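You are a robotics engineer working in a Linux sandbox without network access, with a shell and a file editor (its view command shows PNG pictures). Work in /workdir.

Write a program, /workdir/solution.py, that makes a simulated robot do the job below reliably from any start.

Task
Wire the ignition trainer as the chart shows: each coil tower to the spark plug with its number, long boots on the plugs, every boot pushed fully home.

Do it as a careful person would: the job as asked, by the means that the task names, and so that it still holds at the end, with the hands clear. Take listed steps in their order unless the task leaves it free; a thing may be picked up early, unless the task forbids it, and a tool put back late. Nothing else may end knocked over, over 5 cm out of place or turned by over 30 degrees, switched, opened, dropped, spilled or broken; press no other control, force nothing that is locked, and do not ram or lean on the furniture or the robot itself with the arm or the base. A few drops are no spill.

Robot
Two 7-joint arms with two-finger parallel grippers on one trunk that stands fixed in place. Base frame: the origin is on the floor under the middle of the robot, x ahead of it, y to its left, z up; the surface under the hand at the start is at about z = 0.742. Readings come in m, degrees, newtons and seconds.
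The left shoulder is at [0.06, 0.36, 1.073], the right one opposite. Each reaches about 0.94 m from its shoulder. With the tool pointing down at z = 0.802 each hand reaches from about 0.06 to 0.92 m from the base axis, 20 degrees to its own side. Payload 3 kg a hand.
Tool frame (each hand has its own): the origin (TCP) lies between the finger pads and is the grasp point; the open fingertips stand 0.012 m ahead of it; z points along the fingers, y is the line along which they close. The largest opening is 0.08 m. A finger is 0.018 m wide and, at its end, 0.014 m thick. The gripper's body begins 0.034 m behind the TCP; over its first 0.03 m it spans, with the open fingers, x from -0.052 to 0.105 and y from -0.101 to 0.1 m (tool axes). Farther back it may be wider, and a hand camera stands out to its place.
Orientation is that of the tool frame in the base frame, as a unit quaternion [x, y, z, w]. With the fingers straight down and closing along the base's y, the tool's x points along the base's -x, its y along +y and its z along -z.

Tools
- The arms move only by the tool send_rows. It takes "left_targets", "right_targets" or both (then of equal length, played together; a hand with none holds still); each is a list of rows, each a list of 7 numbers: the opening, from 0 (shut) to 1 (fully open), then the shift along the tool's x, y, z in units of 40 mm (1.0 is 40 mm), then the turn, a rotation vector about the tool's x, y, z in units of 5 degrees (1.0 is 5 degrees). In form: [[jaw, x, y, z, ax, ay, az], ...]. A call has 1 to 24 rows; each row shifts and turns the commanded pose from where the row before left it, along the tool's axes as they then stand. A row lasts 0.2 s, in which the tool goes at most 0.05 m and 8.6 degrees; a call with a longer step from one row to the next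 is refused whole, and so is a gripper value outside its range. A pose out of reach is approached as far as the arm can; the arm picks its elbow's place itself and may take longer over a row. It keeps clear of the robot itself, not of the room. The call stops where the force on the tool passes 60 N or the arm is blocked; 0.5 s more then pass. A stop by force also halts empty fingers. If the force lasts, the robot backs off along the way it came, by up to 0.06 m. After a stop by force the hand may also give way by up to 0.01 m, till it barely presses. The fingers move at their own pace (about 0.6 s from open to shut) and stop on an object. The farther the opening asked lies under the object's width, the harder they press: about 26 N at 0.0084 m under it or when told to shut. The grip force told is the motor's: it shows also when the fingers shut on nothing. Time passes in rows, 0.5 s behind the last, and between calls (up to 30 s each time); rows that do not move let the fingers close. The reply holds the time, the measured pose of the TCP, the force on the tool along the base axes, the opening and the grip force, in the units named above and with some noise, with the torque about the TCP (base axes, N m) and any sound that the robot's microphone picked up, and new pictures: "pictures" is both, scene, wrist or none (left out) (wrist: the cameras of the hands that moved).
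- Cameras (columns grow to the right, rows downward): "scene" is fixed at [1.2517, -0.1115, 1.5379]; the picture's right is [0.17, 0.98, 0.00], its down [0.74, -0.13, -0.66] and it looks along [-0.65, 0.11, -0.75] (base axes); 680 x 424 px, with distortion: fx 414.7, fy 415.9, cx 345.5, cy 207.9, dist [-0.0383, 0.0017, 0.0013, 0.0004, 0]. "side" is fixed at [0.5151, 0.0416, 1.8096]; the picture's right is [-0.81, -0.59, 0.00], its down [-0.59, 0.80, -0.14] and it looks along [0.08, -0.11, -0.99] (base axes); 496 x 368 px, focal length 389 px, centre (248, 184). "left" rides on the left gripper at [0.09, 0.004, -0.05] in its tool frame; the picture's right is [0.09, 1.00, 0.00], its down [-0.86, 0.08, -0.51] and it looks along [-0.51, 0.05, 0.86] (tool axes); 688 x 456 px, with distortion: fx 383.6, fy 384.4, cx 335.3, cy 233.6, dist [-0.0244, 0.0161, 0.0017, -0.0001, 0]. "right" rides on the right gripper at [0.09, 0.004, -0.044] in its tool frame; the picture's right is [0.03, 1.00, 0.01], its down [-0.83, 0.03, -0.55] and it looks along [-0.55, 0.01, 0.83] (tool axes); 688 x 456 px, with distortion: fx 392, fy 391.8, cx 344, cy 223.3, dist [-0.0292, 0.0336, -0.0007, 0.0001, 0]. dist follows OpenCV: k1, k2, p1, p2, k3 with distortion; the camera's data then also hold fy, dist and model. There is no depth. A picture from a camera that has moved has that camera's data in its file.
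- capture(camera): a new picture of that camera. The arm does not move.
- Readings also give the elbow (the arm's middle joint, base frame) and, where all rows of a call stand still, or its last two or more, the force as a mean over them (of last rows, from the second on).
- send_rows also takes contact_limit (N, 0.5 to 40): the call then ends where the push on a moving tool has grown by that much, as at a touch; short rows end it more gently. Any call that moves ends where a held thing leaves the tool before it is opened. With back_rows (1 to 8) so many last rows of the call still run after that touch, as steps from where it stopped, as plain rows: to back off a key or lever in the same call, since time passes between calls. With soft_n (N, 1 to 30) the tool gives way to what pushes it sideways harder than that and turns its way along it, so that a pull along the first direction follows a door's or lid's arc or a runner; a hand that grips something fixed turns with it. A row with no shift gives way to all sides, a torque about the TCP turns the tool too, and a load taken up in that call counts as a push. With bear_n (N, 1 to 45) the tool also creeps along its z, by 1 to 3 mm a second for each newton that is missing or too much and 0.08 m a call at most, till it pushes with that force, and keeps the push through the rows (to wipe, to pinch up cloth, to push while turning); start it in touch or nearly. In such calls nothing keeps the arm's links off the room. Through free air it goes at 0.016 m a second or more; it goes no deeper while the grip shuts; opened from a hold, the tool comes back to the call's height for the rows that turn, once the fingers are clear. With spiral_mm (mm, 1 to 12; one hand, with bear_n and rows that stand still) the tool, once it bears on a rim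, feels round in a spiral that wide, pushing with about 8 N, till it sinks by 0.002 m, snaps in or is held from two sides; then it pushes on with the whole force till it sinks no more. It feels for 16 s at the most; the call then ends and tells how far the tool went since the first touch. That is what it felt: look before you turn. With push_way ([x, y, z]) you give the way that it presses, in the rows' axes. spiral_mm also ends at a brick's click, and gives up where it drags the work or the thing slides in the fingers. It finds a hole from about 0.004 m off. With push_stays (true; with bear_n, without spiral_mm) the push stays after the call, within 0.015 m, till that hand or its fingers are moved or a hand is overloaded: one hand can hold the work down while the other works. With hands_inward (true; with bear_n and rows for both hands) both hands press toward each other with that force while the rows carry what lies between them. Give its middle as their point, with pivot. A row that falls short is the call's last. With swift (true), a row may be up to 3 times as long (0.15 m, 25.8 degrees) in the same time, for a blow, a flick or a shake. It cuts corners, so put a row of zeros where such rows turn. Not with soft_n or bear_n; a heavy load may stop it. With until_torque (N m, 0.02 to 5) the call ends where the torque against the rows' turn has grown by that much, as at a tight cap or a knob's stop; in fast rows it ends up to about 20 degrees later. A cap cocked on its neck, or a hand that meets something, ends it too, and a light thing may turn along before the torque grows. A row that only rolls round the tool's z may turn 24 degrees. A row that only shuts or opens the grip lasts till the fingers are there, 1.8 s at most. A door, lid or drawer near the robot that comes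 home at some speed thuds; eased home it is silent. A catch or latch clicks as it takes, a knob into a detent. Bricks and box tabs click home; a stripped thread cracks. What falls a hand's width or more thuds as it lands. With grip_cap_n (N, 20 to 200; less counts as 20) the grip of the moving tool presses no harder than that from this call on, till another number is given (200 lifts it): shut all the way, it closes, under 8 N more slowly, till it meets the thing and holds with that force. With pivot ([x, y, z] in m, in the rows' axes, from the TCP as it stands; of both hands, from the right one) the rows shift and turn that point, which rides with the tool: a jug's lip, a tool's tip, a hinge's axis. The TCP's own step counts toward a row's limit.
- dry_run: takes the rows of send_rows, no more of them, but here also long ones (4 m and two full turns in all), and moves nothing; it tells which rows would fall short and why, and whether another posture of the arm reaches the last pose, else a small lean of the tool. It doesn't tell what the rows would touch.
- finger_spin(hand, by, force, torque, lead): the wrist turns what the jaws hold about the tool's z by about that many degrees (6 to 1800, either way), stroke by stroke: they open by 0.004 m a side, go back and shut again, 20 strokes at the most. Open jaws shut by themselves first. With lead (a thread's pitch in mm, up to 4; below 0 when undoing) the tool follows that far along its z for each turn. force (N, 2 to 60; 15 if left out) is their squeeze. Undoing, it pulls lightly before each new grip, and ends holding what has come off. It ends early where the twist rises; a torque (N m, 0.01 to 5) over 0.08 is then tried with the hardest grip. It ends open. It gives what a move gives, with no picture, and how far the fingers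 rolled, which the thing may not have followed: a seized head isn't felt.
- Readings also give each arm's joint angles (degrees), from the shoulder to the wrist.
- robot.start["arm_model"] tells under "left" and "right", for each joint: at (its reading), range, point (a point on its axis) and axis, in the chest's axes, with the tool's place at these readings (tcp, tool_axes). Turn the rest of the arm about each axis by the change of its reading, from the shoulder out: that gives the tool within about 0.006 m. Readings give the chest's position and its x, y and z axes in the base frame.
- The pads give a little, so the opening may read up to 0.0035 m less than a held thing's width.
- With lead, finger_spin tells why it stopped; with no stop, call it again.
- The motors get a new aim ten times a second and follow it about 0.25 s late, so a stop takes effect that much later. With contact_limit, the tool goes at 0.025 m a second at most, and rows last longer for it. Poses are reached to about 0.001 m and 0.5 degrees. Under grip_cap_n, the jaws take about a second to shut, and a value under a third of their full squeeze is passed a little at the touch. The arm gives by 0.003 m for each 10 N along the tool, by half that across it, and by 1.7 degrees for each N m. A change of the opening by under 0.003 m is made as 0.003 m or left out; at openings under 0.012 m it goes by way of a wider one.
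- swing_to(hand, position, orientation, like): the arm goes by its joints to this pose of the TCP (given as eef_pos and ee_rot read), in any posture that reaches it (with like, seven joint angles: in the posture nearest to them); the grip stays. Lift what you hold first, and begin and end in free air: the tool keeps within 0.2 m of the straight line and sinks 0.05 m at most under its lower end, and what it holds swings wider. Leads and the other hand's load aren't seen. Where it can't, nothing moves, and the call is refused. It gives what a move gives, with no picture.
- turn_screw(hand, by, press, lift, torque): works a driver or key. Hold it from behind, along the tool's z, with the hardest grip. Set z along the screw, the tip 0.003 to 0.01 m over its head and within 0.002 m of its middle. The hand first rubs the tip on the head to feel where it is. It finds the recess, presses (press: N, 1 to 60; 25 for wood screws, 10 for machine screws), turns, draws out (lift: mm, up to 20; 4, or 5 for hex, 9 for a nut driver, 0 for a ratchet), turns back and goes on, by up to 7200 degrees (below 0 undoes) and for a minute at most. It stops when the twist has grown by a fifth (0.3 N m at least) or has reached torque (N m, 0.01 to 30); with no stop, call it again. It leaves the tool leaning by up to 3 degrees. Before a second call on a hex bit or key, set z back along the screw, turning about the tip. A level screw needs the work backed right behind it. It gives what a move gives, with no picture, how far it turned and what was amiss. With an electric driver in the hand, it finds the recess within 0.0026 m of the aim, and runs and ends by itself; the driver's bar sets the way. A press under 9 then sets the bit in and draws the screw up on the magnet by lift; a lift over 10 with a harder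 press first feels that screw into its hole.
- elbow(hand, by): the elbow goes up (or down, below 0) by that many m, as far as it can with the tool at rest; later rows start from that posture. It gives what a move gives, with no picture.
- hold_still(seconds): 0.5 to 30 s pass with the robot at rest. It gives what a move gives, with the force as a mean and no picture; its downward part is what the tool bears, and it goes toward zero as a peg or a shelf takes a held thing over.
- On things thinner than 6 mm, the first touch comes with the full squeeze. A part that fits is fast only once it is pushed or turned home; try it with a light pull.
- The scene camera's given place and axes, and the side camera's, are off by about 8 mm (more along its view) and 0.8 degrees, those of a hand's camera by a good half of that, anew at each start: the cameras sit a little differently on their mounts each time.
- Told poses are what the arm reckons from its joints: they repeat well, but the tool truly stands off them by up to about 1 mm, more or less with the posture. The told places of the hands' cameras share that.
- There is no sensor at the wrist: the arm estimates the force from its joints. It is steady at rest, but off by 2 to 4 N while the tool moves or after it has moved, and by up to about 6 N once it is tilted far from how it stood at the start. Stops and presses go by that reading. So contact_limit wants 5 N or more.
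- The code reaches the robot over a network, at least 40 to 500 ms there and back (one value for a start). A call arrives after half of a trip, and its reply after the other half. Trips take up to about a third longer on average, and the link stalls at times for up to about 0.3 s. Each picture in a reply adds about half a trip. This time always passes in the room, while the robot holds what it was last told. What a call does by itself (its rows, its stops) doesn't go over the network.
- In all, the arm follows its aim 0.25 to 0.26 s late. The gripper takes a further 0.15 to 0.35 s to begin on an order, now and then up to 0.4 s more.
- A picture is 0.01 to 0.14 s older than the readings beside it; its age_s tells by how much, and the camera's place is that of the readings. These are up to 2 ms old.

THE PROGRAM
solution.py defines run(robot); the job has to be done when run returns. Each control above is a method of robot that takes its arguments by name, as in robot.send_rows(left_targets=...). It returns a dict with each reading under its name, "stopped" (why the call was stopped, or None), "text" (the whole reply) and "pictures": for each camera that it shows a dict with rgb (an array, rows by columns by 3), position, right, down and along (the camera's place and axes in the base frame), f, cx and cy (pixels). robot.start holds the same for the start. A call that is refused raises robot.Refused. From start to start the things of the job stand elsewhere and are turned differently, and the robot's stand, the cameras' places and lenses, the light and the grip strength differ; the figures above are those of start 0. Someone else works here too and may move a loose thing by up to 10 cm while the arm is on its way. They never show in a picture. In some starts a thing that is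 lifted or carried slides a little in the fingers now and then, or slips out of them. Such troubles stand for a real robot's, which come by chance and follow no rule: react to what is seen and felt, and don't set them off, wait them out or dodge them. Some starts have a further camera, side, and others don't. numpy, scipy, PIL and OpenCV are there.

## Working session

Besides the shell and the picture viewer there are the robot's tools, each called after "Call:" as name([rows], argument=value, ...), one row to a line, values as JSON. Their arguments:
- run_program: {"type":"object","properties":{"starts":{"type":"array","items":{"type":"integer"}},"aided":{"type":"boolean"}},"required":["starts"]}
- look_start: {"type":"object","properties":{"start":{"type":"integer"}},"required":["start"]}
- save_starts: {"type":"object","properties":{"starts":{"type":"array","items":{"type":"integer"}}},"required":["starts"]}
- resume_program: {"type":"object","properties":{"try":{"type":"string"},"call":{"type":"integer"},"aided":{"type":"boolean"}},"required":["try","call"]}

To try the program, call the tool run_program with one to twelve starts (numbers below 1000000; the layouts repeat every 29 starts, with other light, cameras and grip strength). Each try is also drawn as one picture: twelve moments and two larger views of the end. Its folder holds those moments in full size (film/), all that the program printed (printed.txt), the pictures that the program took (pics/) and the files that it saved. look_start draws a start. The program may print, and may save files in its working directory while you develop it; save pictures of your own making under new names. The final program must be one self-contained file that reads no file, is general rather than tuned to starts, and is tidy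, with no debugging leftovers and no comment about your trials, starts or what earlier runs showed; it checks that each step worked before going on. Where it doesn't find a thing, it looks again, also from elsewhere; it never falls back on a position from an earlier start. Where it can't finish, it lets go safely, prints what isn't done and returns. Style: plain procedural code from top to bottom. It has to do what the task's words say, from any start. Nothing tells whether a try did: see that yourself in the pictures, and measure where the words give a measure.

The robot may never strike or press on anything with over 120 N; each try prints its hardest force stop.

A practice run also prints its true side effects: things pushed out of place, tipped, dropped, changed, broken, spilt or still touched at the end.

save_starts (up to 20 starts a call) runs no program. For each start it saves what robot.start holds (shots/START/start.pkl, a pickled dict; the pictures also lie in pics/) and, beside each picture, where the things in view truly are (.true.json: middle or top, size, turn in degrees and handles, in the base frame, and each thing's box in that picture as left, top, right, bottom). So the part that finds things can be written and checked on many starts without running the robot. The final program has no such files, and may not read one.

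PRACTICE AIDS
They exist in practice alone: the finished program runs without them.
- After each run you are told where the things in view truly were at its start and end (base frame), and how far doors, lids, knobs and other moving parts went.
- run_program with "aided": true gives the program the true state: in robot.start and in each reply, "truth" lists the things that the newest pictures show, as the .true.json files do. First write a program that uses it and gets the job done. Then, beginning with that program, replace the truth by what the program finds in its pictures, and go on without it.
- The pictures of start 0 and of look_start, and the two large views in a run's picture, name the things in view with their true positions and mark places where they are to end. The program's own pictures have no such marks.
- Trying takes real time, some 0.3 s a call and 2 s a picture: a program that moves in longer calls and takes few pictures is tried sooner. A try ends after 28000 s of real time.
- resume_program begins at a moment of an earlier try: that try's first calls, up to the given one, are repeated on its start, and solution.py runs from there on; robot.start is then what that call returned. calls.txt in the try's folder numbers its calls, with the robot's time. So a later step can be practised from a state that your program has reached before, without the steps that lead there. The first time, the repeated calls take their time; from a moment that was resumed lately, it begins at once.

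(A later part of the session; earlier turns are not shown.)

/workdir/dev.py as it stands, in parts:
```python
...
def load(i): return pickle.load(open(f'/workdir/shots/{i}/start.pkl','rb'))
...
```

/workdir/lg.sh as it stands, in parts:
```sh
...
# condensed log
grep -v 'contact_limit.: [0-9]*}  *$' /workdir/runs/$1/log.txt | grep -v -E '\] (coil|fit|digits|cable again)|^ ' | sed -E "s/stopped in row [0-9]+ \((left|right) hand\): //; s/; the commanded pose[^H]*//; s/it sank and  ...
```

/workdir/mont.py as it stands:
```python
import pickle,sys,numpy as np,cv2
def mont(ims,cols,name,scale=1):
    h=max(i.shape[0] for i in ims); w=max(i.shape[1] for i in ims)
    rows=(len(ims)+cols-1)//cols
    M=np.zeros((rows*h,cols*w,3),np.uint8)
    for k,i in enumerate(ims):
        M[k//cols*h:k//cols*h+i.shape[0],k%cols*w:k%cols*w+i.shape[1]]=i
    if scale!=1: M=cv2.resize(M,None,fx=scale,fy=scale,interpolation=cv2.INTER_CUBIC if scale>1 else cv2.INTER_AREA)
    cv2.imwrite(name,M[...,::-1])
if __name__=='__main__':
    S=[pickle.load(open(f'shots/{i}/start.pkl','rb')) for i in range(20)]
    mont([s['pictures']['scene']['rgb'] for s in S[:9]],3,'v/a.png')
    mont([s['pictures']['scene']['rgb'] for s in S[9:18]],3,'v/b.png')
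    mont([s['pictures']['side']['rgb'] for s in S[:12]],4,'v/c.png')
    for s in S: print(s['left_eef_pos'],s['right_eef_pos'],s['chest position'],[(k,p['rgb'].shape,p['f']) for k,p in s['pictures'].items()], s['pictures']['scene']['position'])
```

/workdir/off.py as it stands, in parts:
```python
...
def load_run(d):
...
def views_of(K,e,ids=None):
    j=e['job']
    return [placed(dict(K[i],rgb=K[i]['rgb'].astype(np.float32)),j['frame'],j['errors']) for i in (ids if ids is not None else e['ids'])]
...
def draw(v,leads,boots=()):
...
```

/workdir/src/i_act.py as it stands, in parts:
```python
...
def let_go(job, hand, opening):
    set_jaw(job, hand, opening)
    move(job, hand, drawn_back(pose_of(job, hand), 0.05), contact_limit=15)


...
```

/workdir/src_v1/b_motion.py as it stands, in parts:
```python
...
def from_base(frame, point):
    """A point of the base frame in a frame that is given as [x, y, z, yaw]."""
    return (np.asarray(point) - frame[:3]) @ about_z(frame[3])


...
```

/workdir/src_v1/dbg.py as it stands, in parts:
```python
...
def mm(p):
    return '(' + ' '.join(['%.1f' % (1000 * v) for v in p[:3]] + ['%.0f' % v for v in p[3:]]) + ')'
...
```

View /workdir/v/b.png

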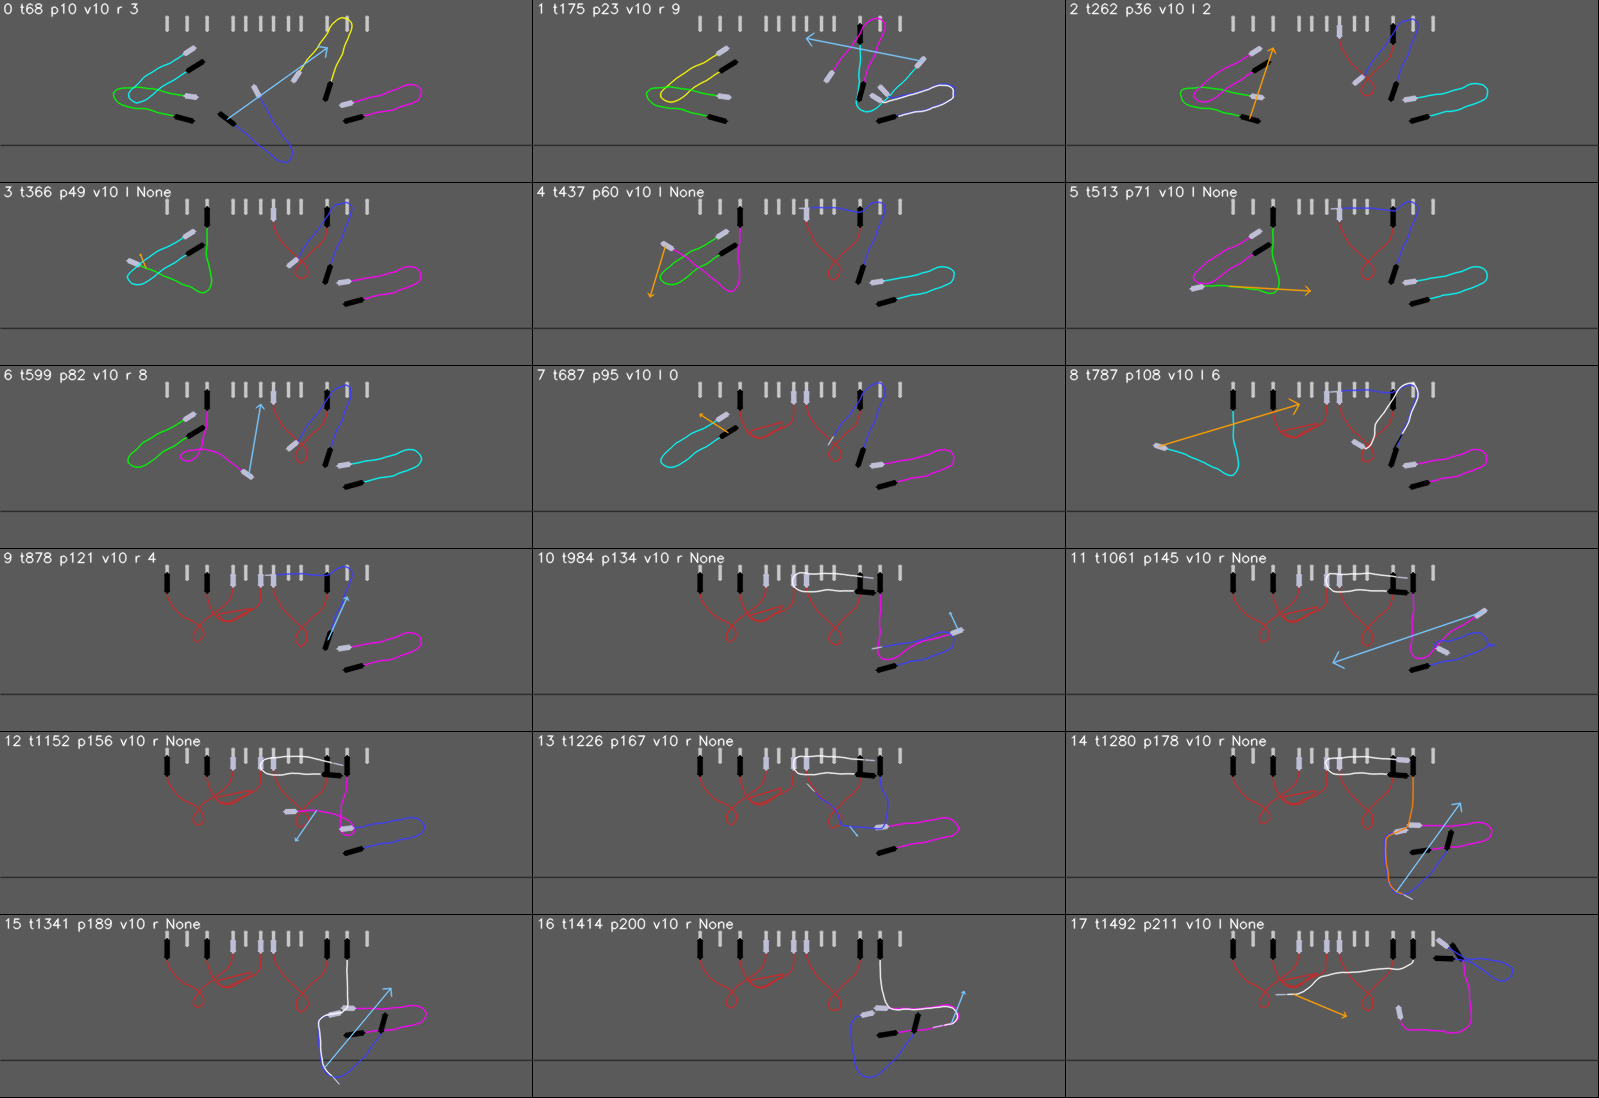

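View /workdir/v/a.png

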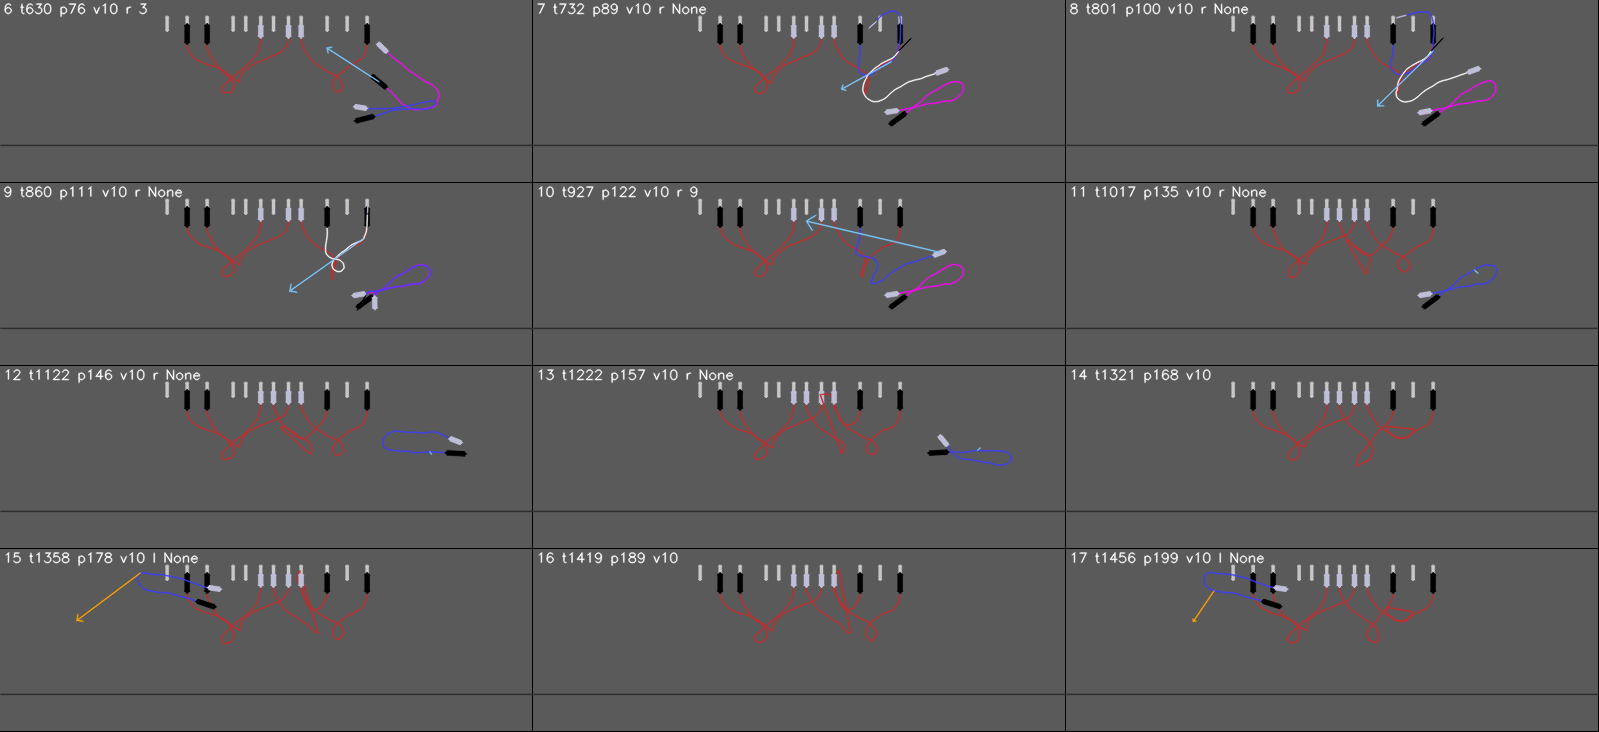

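```bash
cd /workdir && c() { sed -E "s/stopped in row ([0-9]+) \((left|right) hand\): /row\1 /; s/; the commanded pose[^H]*//; s/it sank and bears again, or is held from two sides/SANK /; s/the force on the tool changed by as much as was asked/TOUCH /; s/'//g; s/  +/ /g; s/(0\.[0-9]{5})[0-9]+/\1/g; s/contact_limit/cl/" | cut -c1-230; }; grep -B4 -A1 "passed its" runs/011_start0/log.txt | c; echo; grep -B6 -A1 "passed its" runs/011_start2/log.txt | c; echo; grep -A14 "1395 .*PLAN" runs/011_start19/log.txt | c; echo; grep -A18 "^.172 .*PLAN" runs/011_start19/log.txt | tail -12| c; echo;  grep -A16 "^.347 .*PLAN" runs/011_start19/log.txt | tail -9| c; echo; grep -A6 "^.606 .*PLAN" runs/011_start17/log.txt | c
```

```text
[287 p35] left (-217.8 196.4 400.2 -104 8 -0) F [ 1. 0. -3.] gap 0.0163 {cl: 15} 
[309 p35] left (-51.7 178.7 59.7 0 8 -0) F [-0. -1. -2.] gap 0.0163 {cl: 12} 
[309 p36] in hand -0.00500
[311 p36] left (-43.0 180.4 58.4 0 8 0) F [-0. -1. -2.] gap 0.0163 {cl: 15} 
[321 p36] left (23.9 180.1 55.8 -0 2 0) F [-33. 2. 22.] gap 0.0163 {bear_n: 36, spiral_mm: 6} row4 the force on the tool passed its limit at 74 N (the readings are from after the stop)HEARD snap
[321 p36] off (31.2 0.1 -2.9 -0 -6 0)

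[1177 p167] shut depth 3.5 (3.0) squeeze 1.4 50.5
[1184 p167] right (-160.6 -149.6 130.0 86 -0 0) F [-0. 2. -2.] gap 0.0056 {cl: 15} 
[1188 p167] right (-235.2 -85.6 129.4 93 0 -0) F [ 2. -0. -1.] gap 0.0056 {cl: 15} 
[1193 p167] right (-234.6 -86.0 15.1 94 0 0) F [-1. 0. 2.] gap 0.0056 {cl: 12} 
[1197 p167] right (-234.8 -86.1 64.6 94 -0 0) F [ 1. 2. -3.] gap 0.0215 {cl: 15} 
[1203 p167] right (-234.5 -85.6 200.4 94 -0 0) F [ 1. -0. -3.] gap 0.0215 {cl: 15} 
[1211 p171] left (-228.2 432.4 380.9 -0 -19 -0) F [ 0. 2. -1.] gap 0.0799 {} row5 the force on the tool passed its limit at 94 N (the readings are from after the stop)
[1211 p171] right (-163.6 -455.8 338.6 1 -17 4) F [ 10. 18. -20.] gap 0.0782 {} row5 the force on the tool passed its limit at 94 N (the readings are from after the stop)
[1211 p173] survey 6 P0 P6 g21 minf | P2 P8 g-223 minf | P3 P9 g19 minf | -26,-29:0.9 -19,-26:1.0 g25 m25 | P4 -23,-41:0.0 g0 m0 | -4,-17:0.7 0,-19:0.0 g0 m0
[1226 p175] left (-381.3 333.0 357.5 0 -8 0) F [-5. 0. 2.] gap 0.0799 {} row9 the force on the tool passed its limit at 90 N (the readings are from after the stop)
[1226 p175] right (-297.0 -363.9 332.3 3 -5 4) F [ 27. 19. -29.] gap 0.0785 {} row9 the force on the tool passed its limit at 90 N (the readings are from after the stop)
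[1226 p177] survey 10 P0 P6 g15 minf | P2 P8 g-211 minf | P3 P9 g14 minf | -26,-29:0.8 -19,-26:0.8 g23 m23 | P4 -9,-4:0.0 g0 m0 | -4,-17:0.7 1,-19:0.0 g0 m0

[1395 p185] PLAN left short boot post 10 cost -13.8 (-109.4 383.6 19.1 86 0 0) -> (-23.4 -64.0 55.5 0 8 0)
[1399 p186] boot again (-111.2 358.9 19.5 86 -8) (-111.7 358.1 20.1 85 -11) 0.78 0.76
[1402 p186] left (-109.8 383.2 18.3 85 -3 -0) F [-2. 2. -1.] gap 0.0283 {cl: 8} 
[1403 p186] shut depth 3.1 (3.0) squeeze 0.6 57.1
[1418 p186] left (-68.9 160.3 221.2 -0 8 -0) F [-2. 1. -3.] gap 0.0184 {cl: 15} 
[1419 p186] left (-69.7 160.2 219.9 -0 8 -0) F [-2. 1. -4.] gap 0.0184 {cl: 15} 
[1427 p186] left (-32.4 -17.0 148.8 0 8 0) F [-2. 2. -5.] gap 0.0184 {cl: 12} 
[1433 p186] left (-52.3 -15.3 59.1 0 8 0) F [-1. 4. 2.] gap 0.0184 {cl: 10} row4 TOUCH 
[1438 p186] left (-60.0 -16.3 107.4 0 8 0) F [-2. 2. -4.] gap 0.0268 {cl: 15} 
[1438 p186] FAILED
[1442 p186] left (-73.0 -17.1 199.7 0 8 0) F [-2. 1. -6.] gap 0.0268 {cl: 15} 
[1445 p186] left (-291.8 141.7 257.0 0 -6 -0) F [-3. -0. -2.] gap 0.0798 {} HEARD thud
[1445 p186] right (-310.5 -130.7 348.5 -0 -6 -0) F [2. 2. 0.] gap 0.0798 {} HEARD thud
[1450 p192] survey 6 P0 P6 g15 minf | P3 P9 g15 minf | P4 P7 g12 minf | P5 P11 g18 minf | P1 -11,8:0.6 g19 m19 | 6,33:0.0 1,10:0.8 g0 m0
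[1466 p196] survey 10 P0 P6 g21 minf | P3 P9 g19 minf | P4 P7 g17 minf | P5 P11 g16 minf | P1 -11,8:0.7 g24 m24

[210 p31] in hand -0.00075
[210 p31] left (-16.3 101.5 55.0 -0 0 -0) F [-1. 2. -1.] gap 0.0183 {cl: 15} 
[214 p31] left (1.0 101.8 57.8 -0 -1 0) F [-6. 1. -1.] gap 0.0183 {bear_n: 36, spiral_mm: 6} row4 SANK 
[214 p31] off (-3.8 -0.2 2.7 -0 -1 0)
[217 p31] left (1.3 101.8 57.8 -1 -1 0) F [-7. 3. -1.] gap 0.0183 {cl: 40} row9 TOUCH 
[221 p31] left (3.1 101.4 107.6 -1 -1 0) F [ 0. 1. -2.] gap 0.0283 {cl: 15} 
[-1 p32] home? 6 -0.00150
[225 p32] left (-34.3 102.0 54.5 0 -0 -0) F [-1. 1. -2.] gap 0.0283 {cl: 10} 
[229 p32] left (-30.6 100.7 50.5 0 -1 0) F [-4. 3. 2.] gap 0.0097 {cl: 40} row13 TOUCH 
[235 p32] left (-33.8 101.7 104.3 -0 -0 0) F [-0. 0. -3.] gap 0.0271 {cl: 15} 
[-1 p33] home? 6 -0.00125
[240 p33] left (-33.9 102.1 200.3 -0 0 0) F [-0. 0. -3.] gap 0.0271 {cl: 15} 

[384 p50] right (-14.8 -102.9 54.9 -0 0 0) F [ 2. 0. -1.] gap 0.0189 {cl: 15} 
[392 p50] right (-1.0 -101.9 58.9 -0 -0 -0) F [-1. 0. 0.] gap 0.0189 {bear_n: 36, spiral_mm: 6} row4 SANK 
[392 p50] off (-7.2 0.1 4.5 -0 -0 -0)
[394 p50] right (-0.3 -101.9 58.8 -0 -1 -0) F [-3. -1. 2.] gap 0.0187 {cl: 40} row9 TOUCH 
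[398 p50] right (0.8 -102.0 108.2 -0 -1 -0) F [1. 3. 0.] gap 0.0278 {cl: 15} 
[-1 p51] home? 11 -0.00350
[402 p51] right (-36.4 -102.0 55.8 -0 0 0) F [4. 1. 0.] gap 0.0278 {cl: 10} 
[407 p51] right (-30.0 -101.4 51.8 -0 -1 -0) F [-3. 1. 2.] gap 0.0099 {cl: 40} row13 TOUCH HEARD snap
[411 p51] right (-35.8 -102.1 106.0 -0 0 0) F [ 2. 2. -0.] gap 0.0268 {cl: 15} 

[606 p72] PLAN right short boot post 11 cost -15.0 (-184.0 -460.0 14.0 253 -0 0) -> (-23.0 -102.0 56.5 0 0 0)
[610 p73] boot again (-176.6 -436.1 10.0 253 -0) (-176.6 -435.9 10.0 253 -1) 0.99 0.93
[614 p73] right (-184.0 -460.3 24.9 -107 -0 0) F [-1. -0. 0.] gap 0.0282 {cl: 8} 
[618 p73] right (-183.7 -460.7 74.3 -107 -0 0) F [-2. 0. -1.] gap 0.0282 {cl: 15} 
[618 p73] FAILED
[624 p73] right (-182.8 -461.9 200.5 -107 -0 -0) F [-3. -1. -1.] gap 0.0282 {cl: 15} 
[632 p79] survey 6 P3 P9 g22 minf | -24,28:0.9 -24,22:0.9 g27 m27 | -8,5:0.8 -3,3:0.7 g26 m26 | P5 -18,-44:0.9 g24 m24 | -21,-68:0.6 -21,-71:0.8 g21 m21 | -1,20:0.7 1,16:0.8 g16 m16
```

```bash
cd /workdir && ls runs/011_start19 | head; grep -n " 14[12][0-9]\.[0-9]" runs/011_start19/calls.txt | cut -c1-400; grep -n " 61[0-9]\.[0-9]" runs/011_start17/calls.txt | cut -c1-400;  python - <<'E'
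from off import *
K,E=load_run('011_start19'); fr=E[0]['job']['frame']
for p in ([0.642, 0.06, 0.783],[0.645, 0.022, 0.783],[0.65, -0.062, 0.782],[0.623, 0.256, 0.783]): print(mm(from_base(fr,p)))
print(K[185]['reply']); print(pickle.load(open('shots/0/start.pkl','rb'))['arm_model']['left']['range'])
ims=[]
for d,ids in (('011_start2',(166,168,170,174)),('011_start4',(-24,-20,-12,-2))):
    K,E=load_run(d); ims+=[draw(views_of(K,E[0],[i])[0],[]) for i in ids]
mont(ims,4,'v/a.png',.7)
E
```

```text
calls.txt
film
film.png
kept.pkl
log.txt
pics
printed.txt
solution.py
471:471 1418.2 s send_rows
472:472 1419.0 s send_rows
473:473 1427.4 s send_rows
189:189 610.1 s send_rows
190:190 610.3 s capture
191:191 612.2 s send_rows
192:192 614.1 s send_rows
193:193 615.1 s send_rows
194:194 617.8 s send_rows
(-3.7 102.3 52.5)
(-3.1 64.2 52.5)
(-3.3 -20.0 51.5)
(-10.4 299.1 52.5)
{'stopped': None, 'time': 1398.8, 'left_eef_pos': [0.5188, 0.334, 0.8194], 'left_ee_rot': [-0.703, 0.711, -0.001, 0.001], 'left_force': [-1.8, 1.0, -3.5], 'left_wrist_torque': [-0.14, -0.35, 0.24], 'left_finger_gap': 0.0283, 'left_gripper_force': 0.0, 'left_joint angles': [133.9, -21.9, -136.2, 142.9, -36.9, 25.4, 118.9], 'left_elbow': [0.2209, 0.445, 1.344], 'right_eef_pos': [0.4228, -0.5887, 1.1023], 'right_ee_rot': [-0.032, 0.988, -0.009, -0.154], 'right_force': [1.5, 1.4, -1.0], 'right_wrist_torque': [-0.01, 0.07, 0.03], 'right_finger_gap': 0.0798, 'right_gripper_force': 0.0, 'right_joint angles': [63.3, -58.0, -66.4, 121.4, -48.7, 108.3, 8.5], 'right_elbow': [0.0149, -0.6179, 1.269], "left joints allow a turn about the tool's z of": [350.0, -10.0], 'chest position': [0.0002, 0.0002, 1.0732], 'chest axes': [[1.0, -0.0001, -0.0001], [0.0001, 1.0, -0.0001], [0.0001, 0.0001, 1.0]]}
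[[-164.0, 164.0], [-99.0, 99.0], [-164.0, 164.0], [6.0, 174.0], [-164.0, 164.0], [-33.0, 179.0], [-209.0, 119.0]]
```

View /workdir/v/a.png

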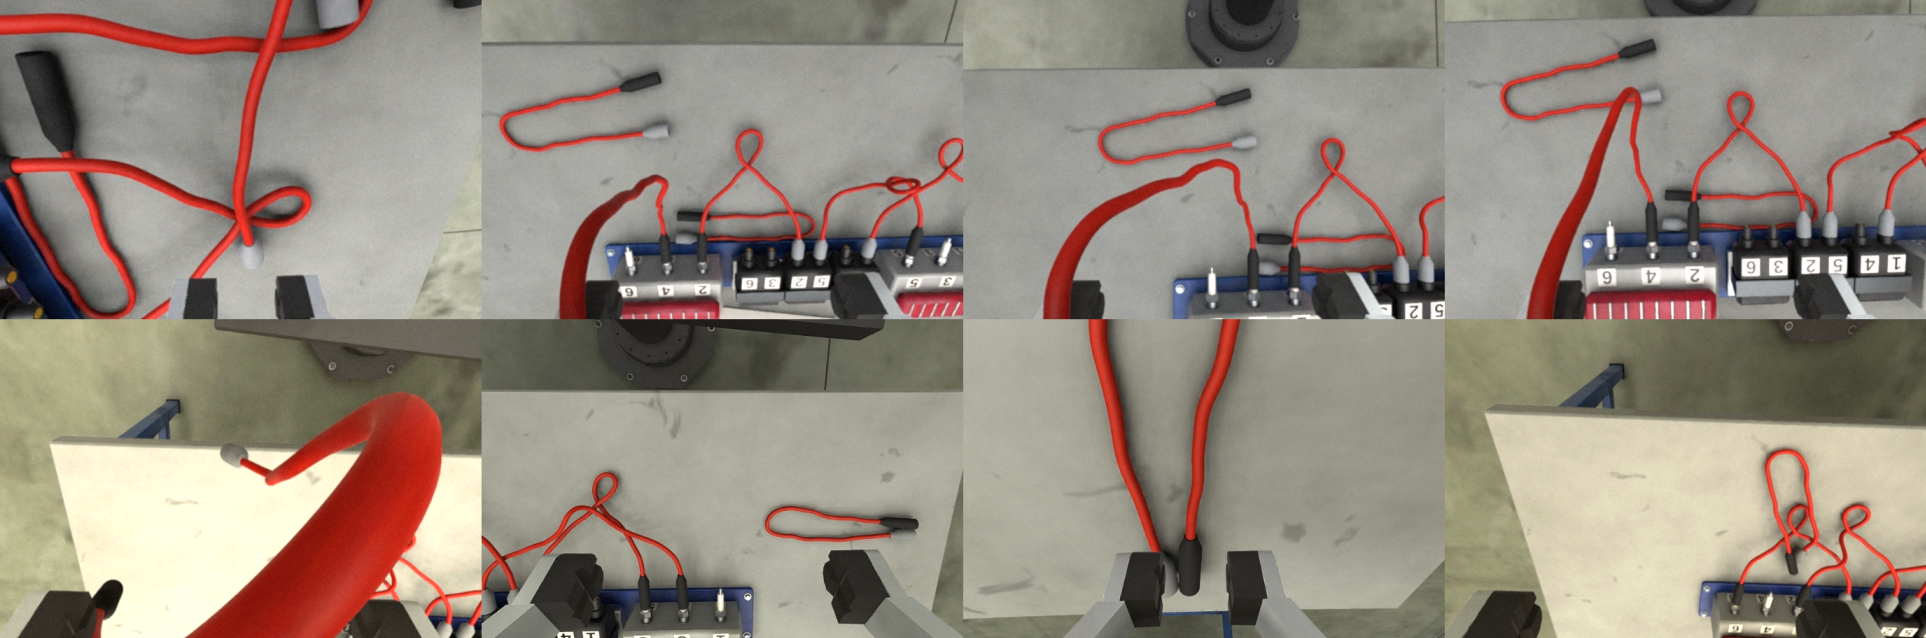

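```bash
cd /workdir && ls && wc -l src/* && cat src/a_head.py src/b_motion.py src/c_camera.py
```

```text
__pycache__
build.sh
cal4.pkl
dev.py
ed.py
exp.sh
exp1.py
film.py
keys.txt
lg.sh
m1.py
m2.py
m3.py
m4.py
mont.py
off.py
old_collect.py
pics
pics.py
pl.sh
rod.py
runs
shots
solution.py
src
src_v1
start0
story.py
v
x1.py
x2.py
x3.py
x3lib.py
x4.py
x5.py
xlib.py
y1.py
y2.py
y3.py
y4.py
y5.py
y6.py
y7.py
   65 src/a_head.py
  120 src/b_motion.py
   71 src/c_camera.py
  108 src/d_trainer.py
   24 src/dbg.py
   26 src/e_digits.py
  116 src/f_boots.py
  153 src/g_cables.py
  216 src/h_plan.py
  179 src/i_act.py
   40 src/t_main.py
    6 src/z_dbg.py
 1124 total
"""Wire the ignition trainer: each coil tower to the spark plug with the same number.

The number labels give the trainer's place and calibrate the hand cameras. Then, lead by
lead, the cables are traced in pictures from above, a long boot is pushed on a plug, and the
short boot at the other end of that cable is pushed on the tower with the plug's number.

Lengths are in metres, angles in degrees. Places are in the trainer's frame: the origin is on
the table under the middle of the tower tips, x is the way that boots go on, z is up.
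A pose is [x, y, z, yaw, pitch, roll]; with all three angles 0 the fingers point down and
the hand's camera looks toward +x.
"""
import itertools

import cv2
import numpy as np
from scipy import ndimage
from scipy.optimize import least_squares, linear_sum_assignment
from scipy.spatial import cKDTree
from scipy.spatial.transform import Rotation

# The trainer. Its twelve posts are six plugs and then six towers, each from left to right.
POST_Y = np.array([0.3, 0.24, 0.18, -0.18, -0.24, -0.3, 0.102, 0.064, 0.019, -0.019, -0.064, -0.102])
POST_Z = 0.0525
PLUGS, TOWERS = range(6), range(6, 12)
LABELS = np.c_[[0.0578] * 6 + [0.05] * 6, POST_Y, [0.079] * 6 + [0.077] * 6]
LABEL_SIDE = 0.024
DIGITS = """
.##.. .###. .###. ..##. ####. .###.
###.. ##.## ##.## ..##. ##... ##...
..#.. ...## ...## .#.#. ####. ##...
..#.. ..##. ..##. .#.#. ##### #####
..#.. .##.. ...## ##.## ....# ##..#
..#.. ##... ##.## ##### #..## ##.##
##### ##### .###. ...#. .###. .###.
"""

# The leads. For a boot: its length, its radius, how far from its tail it may be gripped, the
# posts that take it, how far it goes over one, and the x of its tail when it is home.
LONG = {"length": 0.058, "radius": 0.0085, "grips": [0.028, 0.042], "posts": PLUGS, "depth": 0.031, "home": -0.0395}
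SHORT = {"length": 0.038, "radius": 0.0095, "grips": [0.025], "posts": TOWERS, "depth": 0.017, "home": -0.021}
TAPER = 0.014
CABLE_LENGTH = 0.433
CABLE_RADIUS = 0.0035
TRACE_STEP = 0.007
BEND_COST = 2.5
SURE_BOOT = 0.6
SURE_PAIR = 5
LOOKOUTS = [(-0.15, 0.15, -8), (-0.2, 0.3, -28), (-0.13, 0.5, -14), (-0.1, 0.17, -28), (-0.24, 0.42, -5)]
REST = (-0.2, 0.56, -18)
BOOT_BALLS = 6
HIGH = 0.17
HANG = 0.4
SAFE_X = -0.29
HOME_WITHIN = 0.0013
MOST_STEPS = 20

# The robot.
SIDES = {"left": 1, "right": -1}
ROUGH_TABLE_Z = 0.742
FULL_OPENING = 0.08
FINGERTIP = 0.012
# A finger's half width and thickness at two places along the tool's z.
FINGER_SECTIONS = [(FINGERTIP, 0.009, 0.014), (-0.034, 0.011, 0.027)]


# ---------------------------------------------------------------- moving the arms

def unit(vectors):
    return vectors / np.maximum(np.linalg.norm(vectors, axis=-1, keepdims=True), 1e-12)


def heading(yaw, rise=0.0):
    """Unit vectors with that yaw, rising by that angle."""
    yaw, rise = np.broadcast_arrays(np.radians(yaw), np.radians(rise))
    return np.stack([np.cos(yaw) * np.cos(rise), np.sin(yaw) * np.cos(rise), np.sin(rise)], -1)


def yaw_of(vector):
    return float(np.degrees(np.arctan2(vector[1], vector[0])))


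def about_z(yaw):
    return Rotation.from_euler("z", yaw, degrees=True).as_matrix()


def tool_axes(pose):
    lean = Rotation.from_euler("ZXY", [pose[3], pose[5], -pose[4]], degrees=True)
    return lean.as_matrix() * [-1, 1, -1]


def from_base(frame, point):
    """A point of the base frame in a frame that is given as [x, y, z, yaw]."""
    return (np.asarray(point) - frame[:3]) @ about_z(frame[3])


def wrist_turn(job, hand, pose):
    """About how far the last joint stands from the middle of its range at that pose."""
    middle = yaw_of(pose[:3] - from_base(job["frame"], job["shoulder"][hand])) - 45 * SIDES[hand]
    return (pose[3] - middle + 180) % 360 - 180, middle


def unwound(job, hand, pose):
    """The pose, with the yaw at which the last joint is within its range."""
    pose = np.array(pose, float)
    pose[3] = sum(wrist_turn(job, hand, pose))
    return pose


def stretch(job, hand, pose):
    """The distance from the shoulder to the wrist at that pose."""
    along = tool_axes(pose)[:, 2]
    arm = pose[:3] - 0.207 * along - from_base(job["frame"], job["shoulder"][hand])
    return np.linalg.norm(arm - 0.088 * unit(arm - along * (arm @ along)))


def pose_of(job, hand):
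    axes = about_z(-job["frame"][3]) @ Rotation.from_quat(job["reply"][hand + "_ee_rot"]).as_matrix()
    yaw, roll, pitch = Rotation.from_matrix(axes * [-1, 1, -1]).as_euler("ZXY", degrees=True)
    return unwound(job, hand, [*from_base(job["frame"], job["reply"][hand + "_eef_pos"]), yaw, -pitch, roll])


def raised(pose, by):
    return np.asarray(pose) + [0, 0, by, 0, 0, 0]


def at_height(pose, z):
    return raised(pose, z - pose[2])


def drawn_back(pose, by):
    """The pose, moved back along the fingers."""
    return pose - by * np.r_[tool_axes(pose)[:, 2], 0, 0, 0]


def rows_through(job, hand, poses, step):
    """Rows that lead from where the hand is through the poses, at most step apart."""
    rows, here = [], pose_of(job, hand)
    for pose in poses:
        way = unwound(job, hand, pose) - here
        count = int(np.ceil(max(np.linalg.norm(way[:3]) / step, np.abs(way[3:]).sum() / max(step * 180, 8), 0.5)))
        for _ in range(count):
            axes, here = tool_axes(here), here + way / count
            turn = Rotation.from_matrix(axes.T @ tool_axes(here)).as_rotvec(degrees=True)
            rows.append([job["jaw"][hand], *(way[:3] @ axes / count / 0.04).tolist(), *(turn / 5).tolist()])
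    return rows


def still_rows(job, hand, count):
    return [[job["jaw"][hand], 0, 0, 0, 0, 0, 0]] * count


def send(job, rows, **options):
    """Play the rows of one hand or both. True if nothing stopped them."""
    count = max(len(part) for part in rows.values())
    rows = {hand: part + still_rows(job, hand, count - len(part)) for hand, part in rows.items()}
    for first in range(0, count, 24):
        targets = {hand + "_targets": part[first:first + 24] for hand, part in rows.items()}
        job["reply"] = job["robot"].send_rows(**targets, **options)
        note(job, rows, options)  #DBG
        if job["reply"]["stopped"]:
            return False
    return True


def move(job, hand, *poses, step=0.045, **options):
    return send(job, {hand: rows_through(job, hand, poses, step)}, **options)


def move_both(job, poses):
    return send(job, {hand: rows_through(job, hand, [pose], 0.045) for hand, pose in poses.items()})


def set_jaw(job, hand, opening):
    """Open or shut the fingers, and give the gap at which they end."""
    job["jaw"][hand] = float(opening / FULL_OPENING)
    send(job, {hand: still_rows(job, hand, 2)})
    return job["reply"][hand + "_finger_gap"]


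def can_follow(job, hand, *poses):
    reply = job["robot"].dry_run(**{hand + "_targets": rows_through(job, hand, poses, 0.25)[:24]})
    if hand + " hand would fall short" in reply: log(job, 'dry', hand, reply["text"])  #DBG
    return hand + " hand would fall short" not in reply


# ---------------------------------------------------------------- the hand cameras

def take_picture(job, hand):
    """A picture with its lens, its told place, and that place as seen from the tool."""
    shot = job["robot"].capture(camera=hand)["pictures"][hand]
    place = np.array(shot["position"], float)
    axes = np.array([shot["right"], shot["down"], shot["along"]], float).T
    tool = Rotation.from_quat(job["reply"][hand + "_ee_rot"]).as_matrix()
    picture = {"hand": hand, "rgb": np.asarray(shot["rgb"], np.float32), "told": (place, axes),
               "mount": ((place - job["reply"][hand + "_eef_pos"]) @ tool, tool.T @ axes),
               "focal": np.array([shot["f"], shot.get("fy", shot["f"])]),
               "centre": np.array([shot["cx"], shot["cy"]]), "dist": np.array(shot.get("dist", [0.0] * 5)),
               "gap": job["reply"][hand + "_finger_gap"]}
    keep(job, picture)  #DBG
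    return picture


def corrected(camera, error):
    """A camera's place and axes, shifted and turned by the error of its mount."""
    place, axes = camera
    return place + axes @ error[:3], axes @ Rotation.from_rotvec(error[3:], degrees=True).as_matrix()


def placed(picture, frame, errors):
    """The picture as a view: with its camera's true place and axes in the frame."""
    place, axes = corrected(picture["told"], errors[picture["hand"]])
    return dict(picture, place=from_base(frame, place), axes=about_z(-frame[3]) @ axes)


def project(view, points):
    """The pixels of the points; far outside the picture for points out of the lens's field."""
    local = (points - view["place"]) @ view["axes"]
    depth = np.maximum(local[..., 2], 1e-6)
    x, y = np.clip(local[..., 0] / depth, -1.3, 1.3), np.clip(local[..., 1] / depth, -1.0, 1.0)
    k1, k2, p1, p2 = view["dist"][:4]
    r2 = x * x + y * y
    gain = 1 + r2 * (k1 + k2 * r2) + 2 * (p1 * y + p2 * x)
    return np.stack([x * gain + p2 * r2, y * gain + p1 * r2], -1) * view["focal"] + view["centre"]


def sample(image, pixels):
    """The image's values at the pixels, 0 outside it."""
    flat = pixels.reshape(-1, 2).astype(np.float32)
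    padded = np.pad(flat, ((0, -len(flat) % 1024), (0, 0))).reshape(-1, 1024, 2)
    values = cv2.remap(image, padded, None, cv2.INTER_LINEAR)
    return values.reshape(-1, *image.shape[2:])[:len(flat)].reshape(pixels.shape[:-1] + image.shape[2:])


def level_grid(middle, half_x, half_y, cell):
    """Points on the level plane round middle; x runs down the rows, y along them."""
    xs, ys = (np.arange(-round(half / cell), round(half / cell) + 1) * cell for half in (half_x, half_y))
    return np.stack(np.meshgrid(xs, ys, [0.0], indexing="ij"), -1)[:, :, 0] + middle


def aimed(job, hand, point, distance, yaw, pitch):
    """The pose at which the hand's camera looks at the point, drawn in if it is out of reach."""
    place, axes = job["mount"][hand]
    pose = np.array([0, 0, 0, yaw, pitch, 0], float)
    pose[:3] = point - tool_axes(pose) @ (place + distance * axes[:, 2])
    inward = unit((from_base(job["frame"], job["shoulder"][hand]) - pose[:3])[:2])
    for _ in range(40):
        reach = stretch(job, hand, pose)
        pose[:2] += 0.01 * inward * (int(reach > 0.68) - int(reach < 0.27))
    return pose


def lookout(job, hand, x, y, pitch):
    """The pose high over the table from which the hand looks at (x, y), mirrored to its own side."""
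    return aimed(job, hand, [x, y * SIDES[hand], 0], job["focal"][hand] / 880, 0, pitch)
```

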